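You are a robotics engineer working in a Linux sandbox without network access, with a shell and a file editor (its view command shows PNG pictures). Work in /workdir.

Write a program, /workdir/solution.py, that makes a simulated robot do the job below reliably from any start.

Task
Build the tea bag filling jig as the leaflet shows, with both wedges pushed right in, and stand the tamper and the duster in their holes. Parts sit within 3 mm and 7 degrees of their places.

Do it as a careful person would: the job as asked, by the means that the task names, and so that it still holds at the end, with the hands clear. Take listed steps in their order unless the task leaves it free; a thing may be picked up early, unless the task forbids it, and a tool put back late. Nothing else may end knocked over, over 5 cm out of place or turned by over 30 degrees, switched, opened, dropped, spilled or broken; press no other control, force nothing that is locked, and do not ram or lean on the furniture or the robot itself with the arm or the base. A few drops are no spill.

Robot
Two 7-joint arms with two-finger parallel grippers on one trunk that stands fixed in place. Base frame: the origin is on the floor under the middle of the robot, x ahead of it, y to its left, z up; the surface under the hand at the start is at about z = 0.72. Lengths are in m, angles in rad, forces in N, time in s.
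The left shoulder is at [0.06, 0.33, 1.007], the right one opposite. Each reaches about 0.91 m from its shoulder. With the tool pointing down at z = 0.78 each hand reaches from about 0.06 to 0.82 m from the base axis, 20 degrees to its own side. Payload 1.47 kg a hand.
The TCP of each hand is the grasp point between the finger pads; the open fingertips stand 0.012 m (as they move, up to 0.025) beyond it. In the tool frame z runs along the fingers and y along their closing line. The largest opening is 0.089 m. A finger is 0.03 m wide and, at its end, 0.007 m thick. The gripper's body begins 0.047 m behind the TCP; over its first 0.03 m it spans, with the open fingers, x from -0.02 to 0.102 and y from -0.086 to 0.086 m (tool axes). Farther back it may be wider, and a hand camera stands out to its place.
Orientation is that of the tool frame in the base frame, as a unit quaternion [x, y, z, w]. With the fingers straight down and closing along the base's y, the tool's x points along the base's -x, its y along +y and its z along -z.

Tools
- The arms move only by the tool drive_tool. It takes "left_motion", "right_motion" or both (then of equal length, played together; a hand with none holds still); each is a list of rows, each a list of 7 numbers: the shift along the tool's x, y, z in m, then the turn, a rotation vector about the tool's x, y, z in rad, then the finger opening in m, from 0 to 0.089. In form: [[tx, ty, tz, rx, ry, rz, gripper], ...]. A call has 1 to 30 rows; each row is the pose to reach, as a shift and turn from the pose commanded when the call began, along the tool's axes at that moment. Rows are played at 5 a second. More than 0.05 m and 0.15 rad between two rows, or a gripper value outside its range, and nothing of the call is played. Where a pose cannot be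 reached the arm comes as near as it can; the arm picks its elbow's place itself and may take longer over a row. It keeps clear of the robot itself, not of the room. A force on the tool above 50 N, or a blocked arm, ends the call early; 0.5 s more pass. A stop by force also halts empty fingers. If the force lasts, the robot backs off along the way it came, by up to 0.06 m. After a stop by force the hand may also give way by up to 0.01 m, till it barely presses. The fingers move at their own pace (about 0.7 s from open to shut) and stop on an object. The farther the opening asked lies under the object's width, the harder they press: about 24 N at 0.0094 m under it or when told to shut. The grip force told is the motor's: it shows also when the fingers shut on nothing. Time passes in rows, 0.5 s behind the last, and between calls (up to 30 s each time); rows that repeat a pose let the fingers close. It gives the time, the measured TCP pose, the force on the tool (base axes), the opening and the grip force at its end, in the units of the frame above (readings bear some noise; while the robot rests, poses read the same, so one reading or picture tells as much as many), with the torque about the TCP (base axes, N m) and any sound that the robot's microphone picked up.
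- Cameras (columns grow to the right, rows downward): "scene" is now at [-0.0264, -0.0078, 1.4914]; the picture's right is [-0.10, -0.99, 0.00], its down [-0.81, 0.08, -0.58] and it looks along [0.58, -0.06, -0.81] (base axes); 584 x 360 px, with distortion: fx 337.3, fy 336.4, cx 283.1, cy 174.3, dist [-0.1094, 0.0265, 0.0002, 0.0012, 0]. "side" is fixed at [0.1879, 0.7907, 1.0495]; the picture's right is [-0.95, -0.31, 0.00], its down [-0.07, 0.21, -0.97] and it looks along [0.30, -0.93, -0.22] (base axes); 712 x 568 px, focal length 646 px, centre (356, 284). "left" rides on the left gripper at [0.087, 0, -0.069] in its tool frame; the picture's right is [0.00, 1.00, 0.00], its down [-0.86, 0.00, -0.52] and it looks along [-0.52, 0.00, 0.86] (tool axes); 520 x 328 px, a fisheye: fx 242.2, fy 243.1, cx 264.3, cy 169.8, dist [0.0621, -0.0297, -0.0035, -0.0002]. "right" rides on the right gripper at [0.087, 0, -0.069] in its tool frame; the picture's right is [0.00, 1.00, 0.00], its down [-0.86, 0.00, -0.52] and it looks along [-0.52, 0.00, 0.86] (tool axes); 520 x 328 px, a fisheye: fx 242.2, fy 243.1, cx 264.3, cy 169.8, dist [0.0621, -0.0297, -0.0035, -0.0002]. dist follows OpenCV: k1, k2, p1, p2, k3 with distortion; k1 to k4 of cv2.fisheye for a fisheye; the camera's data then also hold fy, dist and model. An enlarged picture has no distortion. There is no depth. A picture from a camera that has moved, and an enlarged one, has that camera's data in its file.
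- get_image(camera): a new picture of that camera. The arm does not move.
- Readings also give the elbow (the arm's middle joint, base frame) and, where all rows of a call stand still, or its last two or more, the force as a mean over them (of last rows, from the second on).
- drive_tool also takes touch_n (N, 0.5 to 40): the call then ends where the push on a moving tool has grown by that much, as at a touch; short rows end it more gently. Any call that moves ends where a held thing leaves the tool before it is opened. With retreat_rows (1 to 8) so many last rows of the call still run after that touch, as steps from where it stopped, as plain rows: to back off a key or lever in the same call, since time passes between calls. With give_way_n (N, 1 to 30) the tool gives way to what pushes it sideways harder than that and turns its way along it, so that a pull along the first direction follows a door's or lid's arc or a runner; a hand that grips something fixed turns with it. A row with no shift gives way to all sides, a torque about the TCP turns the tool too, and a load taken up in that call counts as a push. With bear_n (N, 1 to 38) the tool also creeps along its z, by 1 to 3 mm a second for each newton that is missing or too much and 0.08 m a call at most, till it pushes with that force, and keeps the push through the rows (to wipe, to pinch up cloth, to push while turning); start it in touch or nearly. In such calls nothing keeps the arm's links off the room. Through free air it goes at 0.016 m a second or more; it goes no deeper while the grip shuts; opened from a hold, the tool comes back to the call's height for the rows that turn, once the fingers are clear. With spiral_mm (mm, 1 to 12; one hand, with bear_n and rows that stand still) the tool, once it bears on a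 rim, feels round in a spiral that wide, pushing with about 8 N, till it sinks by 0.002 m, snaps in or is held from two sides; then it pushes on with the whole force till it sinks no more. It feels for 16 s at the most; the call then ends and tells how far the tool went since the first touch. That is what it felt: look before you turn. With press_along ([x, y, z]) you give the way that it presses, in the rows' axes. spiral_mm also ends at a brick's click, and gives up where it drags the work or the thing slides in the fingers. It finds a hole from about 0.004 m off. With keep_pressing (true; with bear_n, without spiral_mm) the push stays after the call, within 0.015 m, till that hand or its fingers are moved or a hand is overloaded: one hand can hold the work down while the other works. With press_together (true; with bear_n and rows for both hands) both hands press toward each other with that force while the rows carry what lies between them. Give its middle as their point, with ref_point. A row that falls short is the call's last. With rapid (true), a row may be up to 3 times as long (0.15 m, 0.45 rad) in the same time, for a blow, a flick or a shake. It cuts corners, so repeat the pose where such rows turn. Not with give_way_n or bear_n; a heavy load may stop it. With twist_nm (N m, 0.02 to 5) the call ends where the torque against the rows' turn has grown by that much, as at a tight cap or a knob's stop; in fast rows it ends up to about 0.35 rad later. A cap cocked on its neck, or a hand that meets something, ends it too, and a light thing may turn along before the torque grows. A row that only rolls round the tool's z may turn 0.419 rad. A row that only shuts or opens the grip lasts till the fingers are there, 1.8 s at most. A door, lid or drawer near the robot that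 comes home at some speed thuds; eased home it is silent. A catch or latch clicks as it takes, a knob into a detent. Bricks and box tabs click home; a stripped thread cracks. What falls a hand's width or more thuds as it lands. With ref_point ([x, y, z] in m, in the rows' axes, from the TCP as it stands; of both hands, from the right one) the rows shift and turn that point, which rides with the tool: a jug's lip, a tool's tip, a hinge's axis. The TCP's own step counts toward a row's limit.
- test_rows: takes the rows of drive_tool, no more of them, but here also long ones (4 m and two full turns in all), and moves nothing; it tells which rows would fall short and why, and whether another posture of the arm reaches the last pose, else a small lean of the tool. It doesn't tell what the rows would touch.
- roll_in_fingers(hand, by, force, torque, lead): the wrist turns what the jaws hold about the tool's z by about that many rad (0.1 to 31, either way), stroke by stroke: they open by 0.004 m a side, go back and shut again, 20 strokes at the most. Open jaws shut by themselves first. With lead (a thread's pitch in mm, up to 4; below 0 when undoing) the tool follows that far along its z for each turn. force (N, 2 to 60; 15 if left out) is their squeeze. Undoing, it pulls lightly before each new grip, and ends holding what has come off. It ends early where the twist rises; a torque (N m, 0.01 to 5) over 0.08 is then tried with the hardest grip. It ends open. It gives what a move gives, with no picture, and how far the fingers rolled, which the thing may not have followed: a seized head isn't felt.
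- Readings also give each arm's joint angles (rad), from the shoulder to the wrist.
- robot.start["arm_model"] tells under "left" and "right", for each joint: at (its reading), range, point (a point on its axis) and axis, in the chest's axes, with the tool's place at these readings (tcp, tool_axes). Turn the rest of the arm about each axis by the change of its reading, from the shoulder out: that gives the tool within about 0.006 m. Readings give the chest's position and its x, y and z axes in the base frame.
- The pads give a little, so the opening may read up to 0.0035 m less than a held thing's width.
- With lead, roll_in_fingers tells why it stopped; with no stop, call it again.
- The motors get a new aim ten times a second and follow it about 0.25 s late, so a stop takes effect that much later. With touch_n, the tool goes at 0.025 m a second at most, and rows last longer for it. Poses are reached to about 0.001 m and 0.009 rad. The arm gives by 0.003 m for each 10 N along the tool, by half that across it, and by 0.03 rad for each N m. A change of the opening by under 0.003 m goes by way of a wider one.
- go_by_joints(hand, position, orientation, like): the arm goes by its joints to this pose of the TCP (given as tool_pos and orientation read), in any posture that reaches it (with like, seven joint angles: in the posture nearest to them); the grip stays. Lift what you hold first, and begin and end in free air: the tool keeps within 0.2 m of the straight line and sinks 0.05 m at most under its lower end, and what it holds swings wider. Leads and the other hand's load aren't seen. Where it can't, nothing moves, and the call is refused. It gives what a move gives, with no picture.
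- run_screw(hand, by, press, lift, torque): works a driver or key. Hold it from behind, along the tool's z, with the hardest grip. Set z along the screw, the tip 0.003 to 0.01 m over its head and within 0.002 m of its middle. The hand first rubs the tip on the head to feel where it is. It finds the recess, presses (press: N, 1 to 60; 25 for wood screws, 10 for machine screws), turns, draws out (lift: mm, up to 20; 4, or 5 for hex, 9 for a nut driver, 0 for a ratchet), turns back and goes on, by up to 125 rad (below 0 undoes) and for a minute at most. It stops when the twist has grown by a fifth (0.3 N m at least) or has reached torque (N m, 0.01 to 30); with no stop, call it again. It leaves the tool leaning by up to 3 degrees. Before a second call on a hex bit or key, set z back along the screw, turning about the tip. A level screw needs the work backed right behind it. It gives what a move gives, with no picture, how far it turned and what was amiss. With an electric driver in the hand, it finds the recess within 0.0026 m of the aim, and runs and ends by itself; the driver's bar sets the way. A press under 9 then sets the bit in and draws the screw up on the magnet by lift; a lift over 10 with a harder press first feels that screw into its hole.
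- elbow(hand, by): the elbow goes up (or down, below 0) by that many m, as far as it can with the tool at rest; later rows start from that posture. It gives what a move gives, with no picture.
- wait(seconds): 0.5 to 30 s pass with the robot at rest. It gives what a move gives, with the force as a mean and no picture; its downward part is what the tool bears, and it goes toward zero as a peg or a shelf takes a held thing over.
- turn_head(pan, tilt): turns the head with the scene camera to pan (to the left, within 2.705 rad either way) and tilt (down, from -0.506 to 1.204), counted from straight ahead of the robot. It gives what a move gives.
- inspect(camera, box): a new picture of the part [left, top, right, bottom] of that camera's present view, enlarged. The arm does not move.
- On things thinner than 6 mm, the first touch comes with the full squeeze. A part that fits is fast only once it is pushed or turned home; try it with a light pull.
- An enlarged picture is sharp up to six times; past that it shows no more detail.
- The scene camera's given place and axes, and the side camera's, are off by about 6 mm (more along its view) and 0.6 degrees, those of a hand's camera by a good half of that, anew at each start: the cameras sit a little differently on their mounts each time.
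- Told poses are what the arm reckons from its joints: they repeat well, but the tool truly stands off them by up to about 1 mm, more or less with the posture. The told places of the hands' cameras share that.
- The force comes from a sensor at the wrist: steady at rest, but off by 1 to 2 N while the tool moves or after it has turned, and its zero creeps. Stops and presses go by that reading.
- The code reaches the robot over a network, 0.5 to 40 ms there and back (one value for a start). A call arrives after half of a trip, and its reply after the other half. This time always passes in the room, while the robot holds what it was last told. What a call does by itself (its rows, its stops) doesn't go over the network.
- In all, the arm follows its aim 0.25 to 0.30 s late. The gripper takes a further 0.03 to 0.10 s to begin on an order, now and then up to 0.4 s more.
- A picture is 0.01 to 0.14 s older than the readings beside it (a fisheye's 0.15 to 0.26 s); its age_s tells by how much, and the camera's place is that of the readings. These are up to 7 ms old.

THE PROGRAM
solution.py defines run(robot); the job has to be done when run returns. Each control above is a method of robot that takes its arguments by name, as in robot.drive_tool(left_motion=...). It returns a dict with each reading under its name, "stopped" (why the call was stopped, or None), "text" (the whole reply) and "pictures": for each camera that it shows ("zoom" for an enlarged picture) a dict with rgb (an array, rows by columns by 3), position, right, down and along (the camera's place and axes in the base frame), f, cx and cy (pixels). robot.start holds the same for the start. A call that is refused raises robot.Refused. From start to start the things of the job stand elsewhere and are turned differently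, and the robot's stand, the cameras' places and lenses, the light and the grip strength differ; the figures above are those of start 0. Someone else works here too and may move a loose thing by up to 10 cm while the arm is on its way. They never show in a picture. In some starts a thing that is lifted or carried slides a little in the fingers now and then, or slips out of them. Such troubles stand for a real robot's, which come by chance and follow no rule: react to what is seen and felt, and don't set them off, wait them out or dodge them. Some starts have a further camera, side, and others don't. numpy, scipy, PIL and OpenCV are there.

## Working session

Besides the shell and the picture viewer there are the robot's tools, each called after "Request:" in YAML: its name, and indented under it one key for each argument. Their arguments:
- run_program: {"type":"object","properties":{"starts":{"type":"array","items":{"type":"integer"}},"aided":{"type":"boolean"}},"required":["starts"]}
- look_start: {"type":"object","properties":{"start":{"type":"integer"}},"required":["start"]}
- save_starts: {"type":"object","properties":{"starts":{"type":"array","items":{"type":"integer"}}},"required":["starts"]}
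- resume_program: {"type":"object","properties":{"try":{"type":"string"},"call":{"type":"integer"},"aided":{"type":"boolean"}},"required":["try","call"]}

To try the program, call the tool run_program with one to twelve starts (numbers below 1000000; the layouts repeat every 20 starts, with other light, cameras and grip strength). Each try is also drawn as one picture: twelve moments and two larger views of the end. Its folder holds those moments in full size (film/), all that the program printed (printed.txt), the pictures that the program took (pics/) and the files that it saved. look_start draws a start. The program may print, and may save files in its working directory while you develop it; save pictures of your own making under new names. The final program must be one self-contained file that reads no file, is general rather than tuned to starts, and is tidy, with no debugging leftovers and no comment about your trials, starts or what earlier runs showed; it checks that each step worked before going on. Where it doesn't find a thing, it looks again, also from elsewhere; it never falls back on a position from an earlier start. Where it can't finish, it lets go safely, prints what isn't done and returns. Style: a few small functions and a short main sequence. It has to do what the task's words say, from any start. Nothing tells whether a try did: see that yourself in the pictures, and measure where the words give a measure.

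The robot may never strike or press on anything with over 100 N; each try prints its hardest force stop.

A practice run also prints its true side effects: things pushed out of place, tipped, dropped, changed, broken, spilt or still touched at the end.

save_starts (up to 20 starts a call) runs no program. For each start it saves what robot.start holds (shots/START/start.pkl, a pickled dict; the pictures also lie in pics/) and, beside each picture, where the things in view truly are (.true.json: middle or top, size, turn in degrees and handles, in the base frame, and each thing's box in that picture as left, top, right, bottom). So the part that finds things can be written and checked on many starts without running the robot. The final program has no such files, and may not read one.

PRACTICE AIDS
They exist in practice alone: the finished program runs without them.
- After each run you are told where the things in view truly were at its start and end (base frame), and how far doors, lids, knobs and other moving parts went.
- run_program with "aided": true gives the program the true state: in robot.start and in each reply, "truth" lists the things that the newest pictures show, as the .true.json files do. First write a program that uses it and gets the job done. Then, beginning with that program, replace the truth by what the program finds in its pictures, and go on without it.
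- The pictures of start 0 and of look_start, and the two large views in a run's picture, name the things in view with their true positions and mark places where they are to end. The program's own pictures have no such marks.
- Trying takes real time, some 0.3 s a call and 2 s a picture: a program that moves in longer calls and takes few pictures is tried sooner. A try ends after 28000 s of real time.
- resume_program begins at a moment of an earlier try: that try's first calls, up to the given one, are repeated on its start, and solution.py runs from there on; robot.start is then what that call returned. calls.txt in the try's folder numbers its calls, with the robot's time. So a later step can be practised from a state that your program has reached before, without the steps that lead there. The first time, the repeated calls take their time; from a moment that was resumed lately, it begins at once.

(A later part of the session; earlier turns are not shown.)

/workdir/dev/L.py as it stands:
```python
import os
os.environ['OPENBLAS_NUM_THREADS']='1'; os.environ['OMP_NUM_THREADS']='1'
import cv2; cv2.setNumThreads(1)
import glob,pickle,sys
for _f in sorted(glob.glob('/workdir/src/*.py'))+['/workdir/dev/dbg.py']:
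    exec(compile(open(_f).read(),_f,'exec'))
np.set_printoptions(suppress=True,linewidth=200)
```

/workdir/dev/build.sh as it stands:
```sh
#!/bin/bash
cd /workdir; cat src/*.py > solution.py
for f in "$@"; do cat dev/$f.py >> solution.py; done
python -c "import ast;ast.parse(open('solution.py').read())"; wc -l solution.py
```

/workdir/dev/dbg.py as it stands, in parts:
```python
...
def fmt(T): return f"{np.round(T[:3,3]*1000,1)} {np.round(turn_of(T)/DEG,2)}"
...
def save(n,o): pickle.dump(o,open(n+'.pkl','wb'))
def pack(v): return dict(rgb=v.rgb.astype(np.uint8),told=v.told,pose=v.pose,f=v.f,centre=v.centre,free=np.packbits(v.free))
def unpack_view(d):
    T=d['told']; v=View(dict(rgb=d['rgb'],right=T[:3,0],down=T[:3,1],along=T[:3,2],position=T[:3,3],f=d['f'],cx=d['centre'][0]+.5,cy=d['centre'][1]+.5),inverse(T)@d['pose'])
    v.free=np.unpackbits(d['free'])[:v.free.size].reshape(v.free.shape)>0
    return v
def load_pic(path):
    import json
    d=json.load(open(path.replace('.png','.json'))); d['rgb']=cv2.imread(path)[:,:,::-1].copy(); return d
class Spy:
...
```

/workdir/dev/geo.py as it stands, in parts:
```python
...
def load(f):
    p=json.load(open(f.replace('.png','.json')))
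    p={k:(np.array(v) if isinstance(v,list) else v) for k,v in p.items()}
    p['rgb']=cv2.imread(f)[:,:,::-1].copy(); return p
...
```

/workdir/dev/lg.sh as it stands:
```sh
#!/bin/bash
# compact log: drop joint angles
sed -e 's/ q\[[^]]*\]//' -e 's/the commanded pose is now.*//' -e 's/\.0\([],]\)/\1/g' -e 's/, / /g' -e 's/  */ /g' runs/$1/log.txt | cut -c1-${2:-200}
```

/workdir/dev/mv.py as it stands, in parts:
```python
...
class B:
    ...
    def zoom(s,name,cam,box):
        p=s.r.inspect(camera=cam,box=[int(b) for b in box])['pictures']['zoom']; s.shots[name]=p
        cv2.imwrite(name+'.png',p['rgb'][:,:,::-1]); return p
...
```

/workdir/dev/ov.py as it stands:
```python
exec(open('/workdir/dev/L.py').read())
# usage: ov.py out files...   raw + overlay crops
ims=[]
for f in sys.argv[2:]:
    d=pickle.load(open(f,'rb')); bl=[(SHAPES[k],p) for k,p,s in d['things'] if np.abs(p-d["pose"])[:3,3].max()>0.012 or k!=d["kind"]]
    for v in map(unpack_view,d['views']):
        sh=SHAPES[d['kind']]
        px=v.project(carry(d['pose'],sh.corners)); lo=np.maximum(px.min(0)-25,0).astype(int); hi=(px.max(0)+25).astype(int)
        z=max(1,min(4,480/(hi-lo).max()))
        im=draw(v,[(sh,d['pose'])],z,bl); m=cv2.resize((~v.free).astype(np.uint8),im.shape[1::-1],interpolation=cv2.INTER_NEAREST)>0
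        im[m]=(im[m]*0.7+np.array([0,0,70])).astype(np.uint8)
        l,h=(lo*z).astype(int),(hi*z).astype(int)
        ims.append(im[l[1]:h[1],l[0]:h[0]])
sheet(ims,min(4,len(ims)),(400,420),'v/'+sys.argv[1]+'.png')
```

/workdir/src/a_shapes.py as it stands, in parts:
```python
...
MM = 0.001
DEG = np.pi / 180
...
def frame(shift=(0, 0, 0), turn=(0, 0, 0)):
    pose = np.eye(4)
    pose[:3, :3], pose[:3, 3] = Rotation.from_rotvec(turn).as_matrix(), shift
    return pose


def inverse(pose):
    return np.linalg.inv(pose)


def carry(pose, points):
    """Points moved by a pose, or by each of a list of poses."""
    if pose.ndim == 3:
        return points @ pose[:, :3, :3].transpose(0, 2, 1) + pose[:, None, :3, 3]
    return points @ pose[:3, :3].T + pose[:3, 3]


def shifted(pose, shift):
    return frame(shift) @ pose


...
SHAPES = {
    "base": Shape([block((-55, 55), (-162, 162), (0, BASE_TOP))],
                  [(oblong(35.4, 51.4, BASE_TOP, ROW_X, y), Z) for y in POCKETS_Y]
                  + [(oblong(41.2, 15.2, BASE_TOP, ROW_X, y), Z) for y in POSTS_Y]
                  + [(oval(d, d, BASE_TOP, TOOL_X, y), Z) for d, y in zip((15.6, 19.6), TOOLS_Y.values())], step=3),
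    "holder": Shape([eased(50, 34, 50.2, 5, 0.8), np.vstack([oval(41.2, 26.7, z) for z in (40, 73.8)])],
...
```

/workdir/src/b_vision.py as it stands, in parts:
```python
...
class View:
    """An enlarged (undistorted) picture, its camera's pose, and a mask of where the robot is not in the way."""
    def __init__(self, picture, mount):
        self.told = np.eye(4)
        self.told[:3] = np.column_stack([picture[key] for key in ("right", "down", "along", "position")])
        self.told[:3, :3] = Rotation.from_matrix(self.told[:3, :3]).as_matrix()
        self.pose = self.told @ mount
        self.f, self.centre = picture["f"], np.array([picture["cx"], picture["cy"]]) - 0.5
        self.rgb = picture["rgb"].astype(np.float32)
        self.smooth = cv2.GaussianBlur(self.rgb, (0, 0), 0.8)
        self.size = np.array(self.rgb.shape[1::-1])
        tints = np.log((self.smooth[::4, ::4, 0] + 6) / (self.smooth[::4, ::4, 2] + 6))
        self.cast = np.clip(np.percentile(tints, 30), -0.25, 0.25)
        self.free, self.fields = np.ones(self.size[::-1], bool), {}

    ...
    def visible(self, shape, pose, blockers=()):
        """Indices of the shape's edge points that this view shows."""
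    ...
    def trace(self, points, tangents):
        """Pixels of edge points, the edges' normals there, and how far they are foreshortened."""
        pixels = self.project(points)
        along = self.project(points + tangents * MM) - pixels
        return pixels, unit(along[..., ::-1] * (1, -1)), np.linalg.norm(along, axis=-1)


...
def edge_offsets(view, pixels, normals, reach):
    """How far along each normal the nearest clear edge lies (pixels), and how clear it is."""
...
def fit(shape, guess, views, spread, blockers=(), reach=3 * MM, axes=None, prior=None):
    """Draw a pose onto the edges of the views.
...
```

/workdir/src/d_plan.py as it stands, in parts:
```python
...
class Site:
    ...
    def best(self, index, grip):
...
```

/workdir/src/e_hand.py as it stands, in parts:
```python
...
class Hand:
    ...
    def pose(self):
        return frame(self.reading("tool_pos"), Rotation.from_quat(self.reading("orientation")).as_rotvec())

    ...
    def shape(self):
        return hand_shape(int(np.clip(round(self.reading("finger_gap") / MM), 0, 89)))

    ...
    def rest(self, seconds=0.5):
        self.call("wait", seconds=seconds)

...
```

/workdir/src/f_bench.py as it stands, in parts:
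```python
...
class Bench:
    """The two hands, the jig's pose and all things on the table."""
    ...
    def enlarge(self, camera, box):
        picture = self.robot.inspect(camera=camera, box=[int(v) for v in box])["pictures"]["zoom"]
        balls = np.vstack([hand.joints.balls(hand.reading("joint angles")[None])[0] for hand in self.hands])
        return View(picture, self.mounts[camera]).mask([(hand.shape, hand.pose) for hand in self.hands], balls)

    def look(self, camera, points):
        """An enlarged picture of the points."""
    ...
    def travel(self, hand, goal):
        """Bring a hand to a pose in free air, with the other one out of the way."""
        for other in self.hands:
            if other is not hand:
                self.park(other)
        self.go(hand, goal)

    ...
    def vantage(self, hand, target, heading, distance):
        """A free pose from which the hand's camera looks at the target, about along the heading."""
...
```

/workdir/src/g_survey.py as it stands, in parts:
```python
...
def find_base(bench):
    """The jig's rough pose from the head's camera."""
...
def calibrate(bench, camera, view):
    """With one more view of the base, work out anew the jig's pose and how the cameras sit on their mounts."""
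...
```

View /workdir/v/a.png

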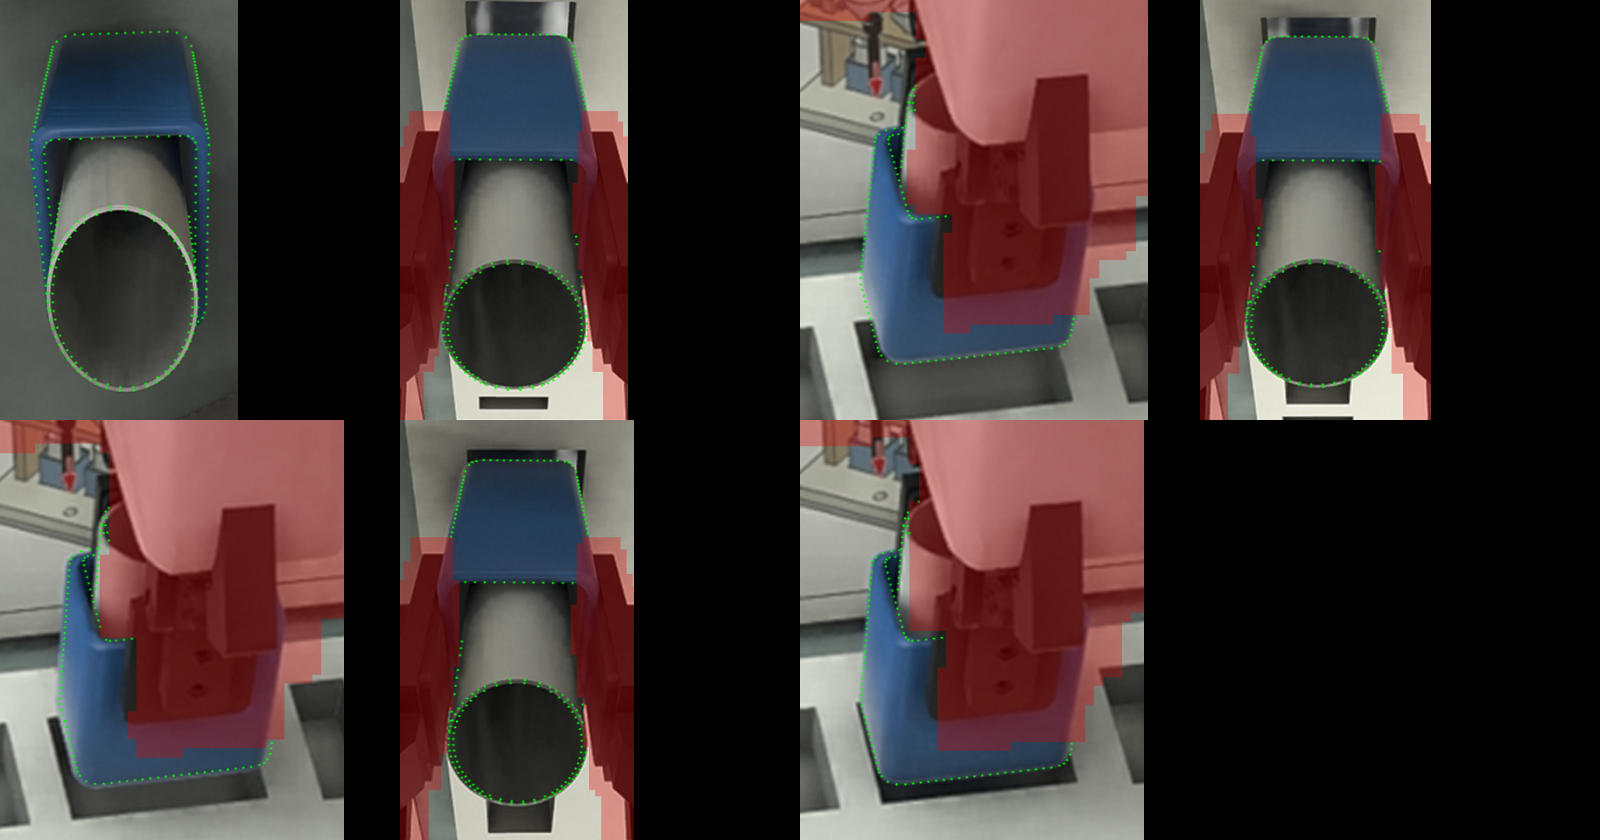

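```bash
cd /workdir; cat > dev/t14.py <<'E'
exec(open('/workdir/dev/L.py').read())
for r in sys.argv[1:]:
    d=pickle.load(open(sorted(glob.glob(f'runs/{r}/s0*.pkl'))[0],'rb'))
    print(r,'jig',fmt(d['jig'])); 
    for k,m in d['mounts'].items(): print('   ',k,fmt(m))
E
python dev/t14.py 013_start{1,3,5,6}; for s in 3 5 6; do dev/lg.sh 013_start$s | grep "reg [rl]" | awk 'NR%3==1' | head -16; echo; done
```

```text
013_start1 jig [ 592.2 -114.8  719.2] [0.   0.   0.08]
    scene [ 3.1 -0.5 12.4] [-0.24  0.2  -0.35]
    right [ 2.   0.2 -6.2] [ 0.1  -0.21 -0.39]
    left [ 0.2  3.9 -4.5] [0.29 0.27 0.08]
013_start3 jig [ 589.1 -114.2  721.1] [0.   0.   0.07]
    scene [ 1.5 -1.   2.8] [0.32 0.38 0.11]
    right [ 1.3  0.7 -2.7] [ 0.25 -0.15  0.03]
    left [1.6 6.4 3.4] [ 0.1   0.01 -0.22]
013_start5 jig [ 639.9 -114.6  719.1] [0.   0.   0.11]
    scene [ 3.3 -3.2 17.4] [-0.23  0.22 -0.84]
    right [-2.4 -0.9  0.4] [-0.23  0.27 -0.19]
    left [-1.1 -0.1 -2.6] [0.17 0.15 0.07]
013_start6 jig [640.6 -14.8 719.8] [0.   0.   0.01]
    scene [-1.9 -5.8 -1.4] [ 0.08 -0.1  -0.09]
    right [-0.   1.  -0.7] [-0.09 -0.09 -0.13]
    left [2.7 2.4 0.9] [ 0.18  0.13 -0.09]
 reg right [ 0.8 1.4 -1.2] [0.04 0.19 0.05] 0.89 0.46 368
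 reg right [ 0.8 0.8 -0.7] [ 0.1 -0.02 0. ] 0.87 0.19 370
 reg right [ 0.7 1.1 -0.9] [-0.03 -0.01 0.02] 0.88 0.19 368
 reg right [ 0.7 0.9 -1.1] [-0.06 -0.04 0.02] 0.84 0.17 403
 reg right [-0.9 0.6 -0.5] [-0.01 -0.04 0.02] 0.83 0.34 449
 reg right [ 1.5 0. -0.8] [-0.02 0.09 0.03] 0.93 0.1 451

 reg right [ 1. -1.2 2. ] [0.06 0.17 0.11] 0.66 0.49 352
 reg right [ 1. -1. 2.3] [0.08 0.17 0.13] 0.69 0.55 305
 reg right [1. 0.1 2.3] [-0.05 0.1 0.24] 0.85 0.24 316
 reg right [ 1.1 -3.4 2.1] [ 0.1 -0.01 0.18] 0.84 0.2 334
 reg right [ 1.4 -3.2 1.2] [ 0.16 -0.03 0.13] 0.85 0.18 362
 reg right [ 2.4 -0.6 2.5] [-0.15 0.25 0.13] 0.92 0.32 436
 reg left [0.4 0.1 1.5] [-0.01 0.13 -0.15] 0.9 0.12 473
 reg right [ 0.1 0. -0. ] [ 0.04 -0.01 0.17] 1.0 0.08 294
 reg right [ 0.4 -4.1 3.6] [ 0.08 -0.35 0.2 ] 0.8 0.12 647
 reg left [0.3 0.6 2.2] [-0.21 -0.3 -0.3 ] 0.73 0.13 393
 reg right [-3.1 0. 3.2] [-0.08 -1.18 -0.13] 0.91 0.12 494

 reg right [-0.5 -0.7 0.4] [ 0.03 0.02 -0. ] 0.9 0.46 358
 reg right [-0.6 -0.7 0.8] [-0. -0.01 0.02] 0.87 0.19 359
 reg right [0.3 0. 0.9] [-0.11 0.03 0.05] 0.94 0.28 390
```

```bash
cd /workdir; cat > dev/t15.py <<'E'
exec(open('/workdir/dev/L.py').read())
import json
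r=sys.argv[1]; cam=sys.argv[2]; jig=frame(np.array(eval(sys.argv[3])))
d=pickle.load(open(sorted(glob.glob(f'runs/{r}/s0*.pkl'))[0],'rb')); base=SHAPES['base']
def measure(v,shape,pose,bl=()):
    idx=v.visible(shape,pose,bl); P=carry(pose,shape.points[idx])
    px,n,st=v.trace(P,shape.tangents[idx]@pose[:3,:3].T); off,clear=edge_offsets(v,px,n,1.5)
    w=st*shape.lengths[idx]/MM*clear/(1+(2.5*off/1.5)**2)**2/8
    return shape.points[idx],px+n*off[:,None],n,w
S=[]
for f in sorted(glob.glob(f'runs/{r}/pics/*zoom.png'))[:11]:
    p=load_pic(f); pos=np.array(p['position']); c='scene' if pos[2]>1.4 else None
    v=View(p,np.eye(4))
    if c is None: c='left' if (pos[1]>-0.1) else 'right'
    if c!=cam: continue
    v.pose=v.told@d['mounts'][c]
    m=fit(base,d['jig'],[v],(0.02,0.02,0.01,0.02,0.02,0.03),reach=5*MM)
    print(f[-12:],v.size,round(v.f),round(m.quality,2),round(m.seen,2),fmt(m.pose))
    if m.quality>0.6 and m.seen>0.2: S.append((v,*measure(v,base,m.pose)))
for f in sorted(glob.glob(f'runs/{r}/k*.pkl')):
    k=pickle.load(open(f,'rb'))
    if k['kind'] not in ('holder','upright') or 'pick' in f: continue
    v=unpack_view(k['views'][0 if cam!='scene' else 1])
    bl=[(SHAPES[a],p) for a,p,s in k['things'] if a!='base']+[(SHAPES[k['kind']],k['pose'])]
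    ax=frame(k['pose'][:3,3]); best=None
    for dz in(-3,0,3):
      for dx in (-2,0,2):
        m=fit(base,shifted(d['jig'],(dx*MM,0,dz*MM)),[v],(3*MM,)*3+(0.5*DEG,)*3,bl,4*MM,ax)
        if best is None or m.quality>best.quality: best=m
    if best.quality>0.8 and best.seen>0.15: S.append((v,*measure(v,base,best.pose,bl)))
print(len(S))
def solve(usef,usec):
    def err(x,det=False):
        out=[]
        for v,P,px,n,w in S:
            T=v.told@frame(x[:3],x[3:6]); L=carry(inverse(T)@jig@frame(x[9:12]*(1,1,0)),P)
            u=L[:,:2]/L[:,2:]; u=u*(1+x[6]*usef)+x[7:9]*usec
            e=np.sum((v.f*u+v.centre-px)*n,1)
            out.append(np.sqrt(np.sum(w*e**2)/w.sum()) if det else e*np.sqrt(w))
        return np.array(out) if det else np.concatenate(out+[x[9:12]/0.0003*10,x[6:9]/0.1])
    x=least_squares(err,np.zeros(12),x_scale=0.01).x
    print(usef,usec,np.round(x[:3]*1000,1),np.round(x[3:6]/DEG,2),np.round(x[6:9],4),np.round(x[9:11]*1000,1),np.round(err(x,True),1))
solve(0,0);solve(1,0);solve(1,1)
E
python dev/t15.py 013_start5 right "(0.64,-0.115,0.72)"; python dev/t15.py 013_start1 right "(0.59,-0.115,0.72)"; python dev/t15.py 013_start3 right "(0.59,-0.115,0.72)"
```

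```text
005_zoom.png [520 520] 569 0.77 1.0 [ 637.4 -116.8  721.6] [-0.02 -0.08  0.12]
029_zoom.png [520 520] 305 0.96 0.75 [ 638.5 -115.2  722.6] [-0.18 -0.27  0.16]
17
0 0 [-2.1 -0.   2.2] [-0.2   0.26  0.09] [ 0. -0.  0.] [ 0.7 -0.3] [0.8 0.6 1.3 0.4 2.7 0.6 0.7 0.7 0.4 0.5 0.7 0.7 0.6 0.5 0.9 2.5 2.9]
1 0 [-2.   0.2  2.9] [-0.15  0.21  0.09] [-0.0037  0.      0.    ] [ 0.7 -0.3] [0.8 0.5 1.2 0.4 2.9 0.6 0.7 0.6 0.4 0.4 0.6 0.6 0.6 0.5 0.9 2.5 2.8]
1 1 [-1.9  0.1  3.7] [0.23 0.08 0.06] [-0.008  -0.0021 -0.0071] [ 0.7 -0.3] [0.7 0.6 1.2 0.3 2.8 0.5 0.6 0.6 0.4 0.4 0.6 0.6 0.7 0.5 1.  2.4 2.8]
005_zoom.png [520 520] 550 0.91 0.88 [ 591.2 -115.9  720.2] [-0.38  0.11  0.01]
031_zoom.png [520 520] 312 0.97 0.75 [ 590.8 -115.1  722.6] [-0.1   0.25 -0.01]
7
0 0 [ 0.2 -0.9 -4.1] [-0.06  0.1  -0.52] [0. 0. 0.] [ 0.2 -0.3] [1.2 1.1 1.  0.8 0.7 1.  0.8]
1 0 [ 1.4 -0.4 -0.1] [ 0.17 -0.23 -0.43] [-0.0241 -0.      0.    ] [ 0.1 -0.1] [0.7 1.1 0.7 0.4 0.5 0.5 0.5]
1 1 [ 0.4 -0.2 -2.6] [-0.71  0.12 -0.26] [-0.0086  0.0005  0.0181] [ 0. -0.] [0.5 1.  0.6 0.3 0.4 0.5 0.5]
005_zoom.png [520 520] 784 0.77 0.68 [ 589.3 -114.3  721.1] [-0.08  0.29 -0.02]
029_zoom.png [520 520] 307 0.9 0.76 [ 588.3 -113.7  721.3] [-0.04 -0.07  0.02]
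20
0 0 [ 2.  -1.  -3.2] [ 0.12 -0.29  0.09] [0. 0. 0.] [-0.4  0.7] [0.4 0.9 0.4 1.2 0.5 0.3 0.3 0.4 0.2 0.4 0.3 0.3 0.5 0.3 0.6 1.2 1.  1.  1.3 1.1]
1 0 [ 1.5 -1.3 -4.8] [ 0.07 -0.15  0.09] [0.0088 0.     0.    ] [-0.4  0.5] [0.4 0.8 0.3 1.1 0.4 0.3 0.3 0.4 0.2 0.5 0.3 0.3 0.6 0.4 0.6 1.2 1.  1.1 1.4 1.2]
1 1 [ 1.7 -1.3 -4.4] [ 0.2  -0.18  0.08] [ 0.007   0.0001 -0.0027] [-0.4  0.5] [0.4 0.8 0.3 1.  0.4 0.3 0.3 0.4 0.2 0.5 0.3 0.3 0.5 0.4 0.6 1.2 1.  1.1 1.3 1.1]
```

```bash
cd /workdir; cat > dev/x_cal.py <<'E'
def run(robot):
    robot=Spy(robot); bench=Bench(robot); out=[]
    bench.jig=find_base(bench)
    for camera in bench.mounts:
        calibrate(bench, camera, bench.look(camera, carry(bench.jig, SHAPES["base"].corners * 1.2)))
    hand=bench.hands[0]
    for d,heading,y in ((0.45,0,0),(0.3,0,0),(0.3,60,-60),(0.3,100,-60),(0.45,90,0),(0.3,-90,60),(0.45,-90,0),(0.3,-40,0)):
        pose=bench.vantage(hand,carry(bench.jig,np.array([0,y,24])*MM),heading*DEG,d)
        if pose is None: print('none',d,heading); continue
        try: bench.travel(hand,pose)
        except (Trouble,robot.Refused) as e: print(d,heading,e); continue
        hand.rest(1)
        out.append(pack(bench.look('right',carry(bench.jig, SHAPES["base"].corners * 1.2))))
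        out.append(pack(bench.enlarge('right',(160,64,360,264))))
    save('cal',dict(jig=bench.jig,views=out))
E
dev/build.sh dbg x_cal; dev/lg.sh 013_start5 | grep -v " reg \| single" | sed -n '/PLAN bar/,$p' | cut -c1-150
```

```text
1299 solution.py
PLAN bar [ 20. 0. 103.] [ 0. 0. 90.] right 2.6
 #184 266s l go_by -> [260.2 380.1 1059.6] F[0.5 0.3 -0.2] g20.3 
 #185 270s r go_by -> [536.6 -137.8 813.4] F[-0.6 -1.4 0.7] g20.3 
 #186 271s r drive [0 0 0 0 0 0 63] -> [536.5 -137.9 813.4] F[-0.8 -1.6 0.9] g62.9 
pick bar right moved [-3.7 -1.5 1.8] [ 0.02 -0.21 0.14] 1.0 0.77
 #188 275s r drive [3.5 -1.5 68.1 1.6 -4 -0.7 63] {'touch_n': 6} -> [537.9 -140.9 745.4] F[0.3 0 0] g62.9 
 #189 276s r drive [0 0 0 0 0 0 42] -> [538.2 -141.2 745.3] F[-0.3 -0.1 -0.3] g54.1 
 #190 278s r drive [-0.4 -0.3 -100 0 0 0 42] -> [537.5 -141.4 845.2] F[0.3 -0.3 -1.9] g54.1 
 #191 279s r go_by -> [660.5 -115.2 941.1] F[0.2 -0.3 -1.4] g54.1 
 #192 280s r drive [-0 0 40 0 0 0 42] -> [660.3 -114.8 900.2] F[0 -0.2 -1.3] g54.1 
 held [-4.2 -0.1 2. ] [-0.31 0.11 -0.25] vs seat [ 4. -0.4 52.3] [ 0.31 -0.06 0.3 ] 0.74 0.89
 #196 284s r drive [3.9 0.5 10.3 5.4 1 5.3 42] -> [659.4 -119 890.7] F[-0.1 -0.1 -1.4] g54.1 
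 at [-0.4 0.1 42.1] [-0.18 -0.06 -0.02]
 held [-0.1 -0.1 0.2] [-0.13 0.19 0.28] vs seat [-0.4 0.1 41.9] [-0.04 0.13 -0.3 ] 0.77 0.89
 #200 288s r drive [-0.4 -0.1 6.9 -0.8 -2.3 -5.3 42] -> [659.7 -118.3 884.6] F[-0.2 0 -1.3] g54.1 
 at [ 0.3 -0. 35.8] [ 0.28 -0.03 0.02]
 #201 291s r drive [0.4 0.4 38.8 4.9 0.5 0.4 42] {'touch_n': 6} -> [660.1 -118.1 849.3] F[-0.1 -0.2 -0.1] g54.1 stopped in row 10 (right hand): the fo
 in [ 0.5 -0.6 0.5] [-0.04 0.13 0.02] short 0.5
 #202 292s r drive [0 0 0 0 0 0 60] -> [660.1 -118.1 849.3] F[0.1 0 0.1] g59.5 
 #203 293s r drive [-0.1 -0.4 -50 0 0 -0 60] -> [659.6 -118.3 899.4] F[0.3 0.1 -0.3] g59.5 
 seated [ 0.1 -0.9 0.4] [0.02 0.03 0.09] 0.9 0.88
PLAN wedge [ 20. -145.5 115. ] [ 0. 0. -90.] right 3.17
 #207 298s r drive [-0.1 -0.3 -40 0 0 -0 60] -> [659.5 -118.7 939.1] F[0 0.2 -0.2] g59.5 
 #208 299s r go_by -> [457.4 149 817.2] F[0.7 0.9 0.4] g59.5 
 #209 301s r drive [0 0 0 0 0 0 34] -> [457.9 149.2 816.7] F[0.7 0.9 -0.4] g33.5 
pick wedge right moved [2.5 0.7 0.5] [-0.02 -0.24 0.62] 1.0 0.88
 #211 304s r drive [2.5 -0.6 69.4 4.3 3.8 -11.6 34] {'touch_n': 6} -> [459.2 147 747.3] F[-0.2 0.2 -0.1] g33.5 
 #212 305s r drive [0 0 0 0 0 0 6] -> [459.2 147 747.3] F[-0.2 0 -0.2] g17.9 
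 #213 307s r drive [0.3 -0.3 -80 -0 0 0 6] -> [459.4 147 827] F[0 0 -0.2] g17.9 
 #214 309s r go_by -> [660.5 -302.5 961.8] F[-0.5 -0.9 0.2] g17.9 
 #215 312s r drive [0 0 80 0 0 0 6] -> [660.2 -303.8 881.4] F[-0.8 -1.1 -0.1] g17.9 
 held [-3.4 -1.2 0.9] [-0.19 1.27 0.53] vs seat [21. 1.3 18.5] [-0.11 -1.19 -0.65] 0.84 0.6
 #219 314s r drive [3.6 1.1 11.3 1.9 -20.8 -11.3 6] -> [659.8 -307.1 870.3] F[-0.6 -1.1 0.4] g17.9 
 at [23.6 0.3 7.3] [-0.02 0.02 0.17]
 held [ 0.1 0.2 -0.6] [-0.22 0.11 0.16] vs seat [23.8 0.1 7.9] [-0.25 -0.08 0.01] 0.85 0.52
 #223 317s r drive [0.4 0.2 7.2 4.3 -1.4 0 6] -> [659.6 -308.3 863.6] F[-0.7 -1.1 0.4] g17.9 
 at [24.9 -0. 0.7] [-0.25 -0.08 0.01]
 #224 319s r drive [-27.9 -0.2 0.6 4.3 -1.4 0 6] {'touch_n': 6} -> [659.1 -283.6 863.6] F[0.4 -4.1 0.3] g17.9 
 in [ 0.4 -0.3 0.5] [-0.09 -0.41 -0.32] short 0.4
 #225 320s r drive [0 0 0 0 0 0 24] -> [659.7 -279.7 863.7] F[-0.2 0 0] g23.9 
 #226 322s r drive [-1.2 -0.5 -50 -0 -0 -0 24] -> [659.1 -279.9 913.3] F[0.1 -0.1 -0.7] g23.9 
 seated [-0.4 0.6 1.7] [-0.18 -0.15 0.64] 0.54 0.64
PLAN wedge [ 20. 145.5 115. ] [ 0. 0. 90.] left 1.64
 #230 327s r go_by -> [259.4 -440.1 1060.5] F[0.7 1.7 -0.9] g23.9 
 #231 330s l go_by -> [469.4 122.2 816.6] F[-0.5 0.6 0.1] g20.3 
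 #232 331s l drive [0 0 0 0 0 0 34] -> [469.5 122.3 816.8] F[-0.3 0.5 0.2] g34.3 
pick wedge left moved [ 0.8 -0. 0.6] [ 0.08 -0.03 1.36] 0.99 1.0
 #234 335s l drive [-0.8 0.2 69.5 -1.7 1.4 -27.3 34] {'touch_n': 6} -> [469.7 122.9 747.3] F[0.1 0.3 0.2] g34.3 
 #235 336s l drive [0 0 0 0 0 0 6] -> [469.6 122.9 747.3] F[0.2 0.2 0.2] g17.9 
 #236 337s l drive [0.1 0.1 -40 0 -0 0 6] -> [469.4 122.8 787.6] F[0.2 0.2 -0.3] g17.9 
 #237 340s l go_by -> [660 74.8 961.2] F[0.2 0.2 -0.5] g17.9 
 #238 341s l drive [0 0 80 0 0 0 6] -> [659.5 74.7 882] F[0.4 0 0.2] g17.9 
 held [ 0.4 -0.5 1.8] [-0.16 -0.92 -0.08] vs seat [23.7 -0.4 18.3] [-0. -0.92 -0.02] 0.83 0.62
 #242 344s l drive [-0.7 0.4 10.9 -0 16.1 -0.4 6] -> [659.5 75.7 870.8] F[0.3 0.1 0] g17.9 
 at [24.2 -0.5 7.8] [ 0.08 -0.19 -0.19]
 held [ 0.1 -0.2 -0.3] [-0.03 -0.34 0.14] vs seat [24.3 -0.6 7.9] [ 0.1 -0.53 -0.33] 0.85 0.57
 #246 347s l drive [-0.1 0.8 7.4 1.9 9.2 -5.7 6] -> [657.9 75.4 863.9] F[0 0.1 -0.3] g17.9 
 at [23.5 0.7 1.3] [-0.13 0.36 0.16]
 #247 349s l drive [26.6 -0.7 1.1 -2.4 -6.3 2.7 6] {'touch_n': 6} -> [659.8 51.1 863.4] F[-1.2 3.9 1.1] g17.9 
 in [-0.4 -1.2 0.4] [-0.05 -0.53 0.32] short -0.4
 #248 350s l drive [0 0 0 0 0 0 24] -> [659.8 51.4 863.5] F[-0.1 0 0.1] g23.9 
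 #249 352s l drive [0.9 0 -50 -0 0 0 24] -> [659.1 49 911.9] F[0.1 -0.1 -0.2] g23.9 
 seated [ 0.5 -0.6 -0.8] [ 0.17 0.01 -1.07] 0.46 0.42
PLAN funnel [ 20. -93. 72.] [0. 0. 0.] right 0.16
 #253 360s l go_by -> [259.4 379.9 1059.7] F[-0.2 -0.1 0] g23.9 
 #254 363s r go_by -> [561.6 164.2 871.8] F[0.5 2.1 -0.6] g23.9 
 #255 365s r drive [0 0 0 0 0 0 68] -> [562.1 163.5 872.1] F[0.6 1.8 -0.8] g68.4 
pick funnel right moved [ 0.9 0.9 -1. ] [ 0.04 0.22 -1.4 ] 0.67 0.74
 #257 368s r drive [-13.7 0.9 69.9 -8.6 3.3 27 68] {'touch_n': 6} -> [561 162.1 801] F[-0.1 0.2 -0.1] g68.4 
 #258 370s r drive [0 0 0 0 0 0 40] -> [561.3 161.6 800.8] F[0.1 0 0.3] g50.4 
 #259 372s r drive [24.9 0.4 -137.8 0 -0 0 40] -> [561.1 162.4 941.3] F[0.1 0.5 0] g50.4 
 #260 375s r go_by -> [661 -209.1 996.3] F[-1 -2.1 0.5] g50.4 
 #261 376s r drive [-10.4 -0 59.1 -0 0 0 40] -> [661.1 -209.2 937.1] F[-1.1 -2.1 0.7] g50.4 
 held [0.4 0.9 0.7] [-0.88 0.17 -0.11] vs seat [-0.5 3. 66.4] [ 1.13 0.03 -0.08] 0.47 0.53
 #265 380s r drive [-2.7 -1.4 13.1 19.6 -0.6 2 40] -> [659.9 -210 923.1] F[-1.2 -2.1 0.6] g50.4 
 at [ 0.3 0.5 52.8] [ 0.13 0. -0.16]
 held [ 0.9 1.8 -0.5] [ 0.73 -0.34 0.13] vs seat [ 0. 1.3 53.5] [-0.61 -0.34 -0.15] 0.68 0.52
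 #269 383s r drive [-1.8 -2 7.4 -10.1 5.8 -4.5 40] -> [657.5 -211.4 915.5] F[-1 -2.3 0.5] g50.4 
 at [-0.1 -1. 46. ] [-0.41 0.21 0.41]
 #270 386s r drive [-8.6 0.9 48.3 -8.2 -3.7 5.7 40] {'touch_n': 6} -> [659 -210.6 869.8] F[0.4 -0.5 4.1] g50.4 
 in [-0.1 1.7 0.3] [ 0.33 -0.05 -0.14] short 0.3
 #271 388s r drive [0 0 0 0 0 0 58] -> [659 -210.7 869.9] F[0.1 0.2 0.2] g57.7 
 #272 389s r drive [8.8 -0.1 -49.2 0 0 -0 58] -> [657.8 -210.3 917] F[0.2 0.3 0.1] g57.7 
 seated [-1. -1.2 0.8] [-0.55 0.42 0.06] 0.59 0.73
PLAN funnel [ 20. -31. 72.] [0. 0. 0.] right 0.65
 #276 399s r go_by -> [459.4 278.1 907.4] F[0.3 0.2 -0.8] g57.7 
 #277 400s r drive [13.7 -0 37.6 -0 -0 -0 58] -> [459.1 278 867.7] F[0.5 0.5 -0.1] g57.7 
 #278 401s r drive [0 0 0 0 0 0 68] -> [459.2 278.1 868.3] F[0.2 0.1 -0.6] g67.6 
pick funnel right moved [-3.1 -1.5 0.4] [ 0.12 -0.11 -2.08] 0.76 0.88
 #280 405s r drive [26.9 -1.2 64.9 11.3 -3.9 33.7 68] {'touch_n': 6} -> [460.8 275.3 798.1] F[0 -0.1 -0.1] g67.6 
 #281 406s r drive [0 0 0 0 0 0 40] -> [460.8 275.3 798.1] F[-0.1 -0.1 0] g50.7 
 #282 407s r drive [-13.8 0.1 -37.5 0 -0 0 40] -> [460 274.9 837.9] F[0.1 -0.1 -0.5] g50.7 
 REFUSED go_by_joints it found no way there; nothing moved
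```

Request:
run_program:
  starts: [1,5]

```text
start 1: the program ran to its end; ended at 41 s after 39 calls; force stops 0; side effects: none; picture: runs/014_start1/film.png
truly, at the start (base frame, m): jig base middle [0.59, -0.115, 0.732], turned -90.0 degrees; bag holder middle [0.536, -0.408, 0.757], turned -1.0 degrees; bag holder middle [0.424, -0.454, 0.757], turned 93.0 degrees; bag holder middle [0.409, -0.114, 0.757], turned 93.0 degrees; bag holder middle [0.523, -0.479, 0.757], turned -123.0 degrees; upright middle [0.438, -0.356, 0.783], turned 117.0 degrees; upright middle [0.387, -0.269, 0.783], turned -163.0 degrees; funnel bar middle [0.481, -0.129, 0.726], turned -92.0 degrees; locking wedge middle [0.416, 0.158, 0.729], turned 177.0 degrees; locking wedge middle [0.431, 0.26, 0.729], turned -24.0 degrees; leaf funnel middle [0.613, 0.096, 0.757], turned -66.0 degrees; leaf funnel middle [0.522, 0.107, 0.757], turned 163.0 degrees; leaf funnel middle [0.397, 0.021, 0.757], turned -156.0 degrees; leaf funnel middle [0.6, 0.309, 0.757], turned 172.0 degrees; leaf tamper middle [0.619, -0.463, 0.771], turned -90.0 degrees; leaf duster middle [0.619, -0.518, 0.772], turned -90.0 degrees
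truly, at the end (base frame, m): jig base middle [0.59, -0.115, 0.732], turned -90.0 degrees; bag holder middle [0.536, -0.408, 0.757], turned -1.0 degrees; bag holder middle [0.424, -0.454, 0.757], turned 93.0 degrees; bag holder middle [0.409, -0.114, 0.757], turned 93.0 degrees; bag holder middle [0.523, -0.479, 0.757], turned -123.0 degrees; upright middle [0.438, -0.356, 0.783], turned 117.0 degrees; upright middle [0.387, -0.269, 0.783], turned -163.0 degrees; funnel bar middle [0.481, -0.129, 0.726], turned -92.0 degrees; locking wedge middle [0.416, 0.158, 0.729], turned 177.0 degrees; locking wedge middle [0.431, 0.26, 0.729], turned -24.0 degrees; leaf funnel middle [0.613, 0.096, 0.757], turned -66.0 degrees; leaf funnel middle [0.522, 0.107, 0.757], turned 163.0 degrees; leaf funnel middle [0.397, 0.021, 0.757], turned -156.0 degrees; leaf funnel middle [0.6, 0.309, 0.757], turned 172.0 degrees; leaf tamper middle [0.619, -0.463, 0.771], turned -90.0 degrees; leaf duster middle [0.619, -0.518, 0.772], turned -90.0 degrees

start 5: the program ran to its end; ended at 46 s after 39 calls; force stops 0; side effects: none; picture: runs/014_start5/film.png
truly, at the start (base frame, m): jig base middle [0.64, -0.115, 0.732], turned -90.0 degrees; bag holder middle [0.448, -0.252, 0.757], turned -16.0 degrees; bag holder middle [0.441, -0.343, 0.757], turned -88.0 degrees; bag holder middle [0.53, -0.5, 0.757], turned -173.0 degrees; bag holder middle [0.515, -0.388, 0.757], turned 170.0 degrees; upright middle [0.458, -0.097, 0.783], turned -135.0 degrees; upright middle [0.448, -0.187, 0.783], turned -53.0 degrees; funnel bar middle [0.537, -0.138, 0.726], turned -90.0 degrees; locking wedge middle [0.453, 0.111, 0.729], turned 32.0 degrees; locking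 wedge middle [0.449, 0.166, 0.729], turned -62.0 degrees; leaf funnel middle [0.459, 0.281, 0.757], turned -43.0 degrees; leaf funnel middle [0.556, 0.276, 0.757], turned -66.0 degrees; leaf funnel middle [0.563, 0.163, 0.761], turned -93.0 degrees; leaf funnel middle [0.662, 0.127, 0.757], turned -152.0 degrees; leaf tamper middle [0.636, -0.435, 0.771], turned -107.0 degrees; leaf duster middle [0.62, -0.488, 0.772], turned -107.0 degrees
truly, at the end (base frame, m): jig base middle [0.64, -0.115, 0.732], turned -90.0 degrees; bag holder middle [0.448, -0.252, 0.757], turned -16.0 degrees; bag holder middle [0.441, -0.343, 0.757], turned -88.0 degrees; bag holder middle [0.53, -0.5, 0.757], turned -173.0 degrees; bag holder middle [0.515, -0.388, 0.757], turned 170.0 degrees; upright middle [0.458, -0.097, 0.783], turned -135.0 degrees; upright middle [0.448, -0.187, 0.783], turned -53.0 degrees; funnel bar middle [0.537, -0.138, 0.726], turned -90.0 degrees; locking wedge middle [0.453, 0.111, 0.729], turned 32.0 degrees; locking wedge middle [0.449, 0.166, 0.729], turned -62.0 degrees; leaf funnel middle [0.459, 0.281, 0.757], turned -43.0 degrees; leaf funnel middle [0.556, 0.276, 0.757], turned -66.0 degrees; leaf funnel middle [0.563, 0.163, 0.761], turned -93.0 degrees; leaf funnel middle [0.662, 0.127, 0.757], turned -152.0 degrees; leaf tamper middle [0.636, -0.435, 0.771], turned -107.0 degrees; leaf duster middle [0.62, -0.488, 0.772], turned -107.0 degrees
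```

```bash
cd /workdir; ls runs/013_start5/k*wedge* | tr '\n' ' '; python dev/ov.py a $(ls runs/013_start5/k*wedge* | sed -n '1p;3p;4p;5p;7p;8p')
```

```text
runs/013_start5/k031_pick_wedge.pkl runs/013_start5/k032_held_wedge.pkl runs/013_start5/k033_held_wedge.pkl runs/013_start5/k034_seated_wedge.pkl runs/013_start5/k035_pick_wedge.pkl runs/013_start5/k036_held_wedge.pkl runs/013_start5/k037_held_wedge.pkl runs/013_start5/k038_seated_wedge.pkl 
```

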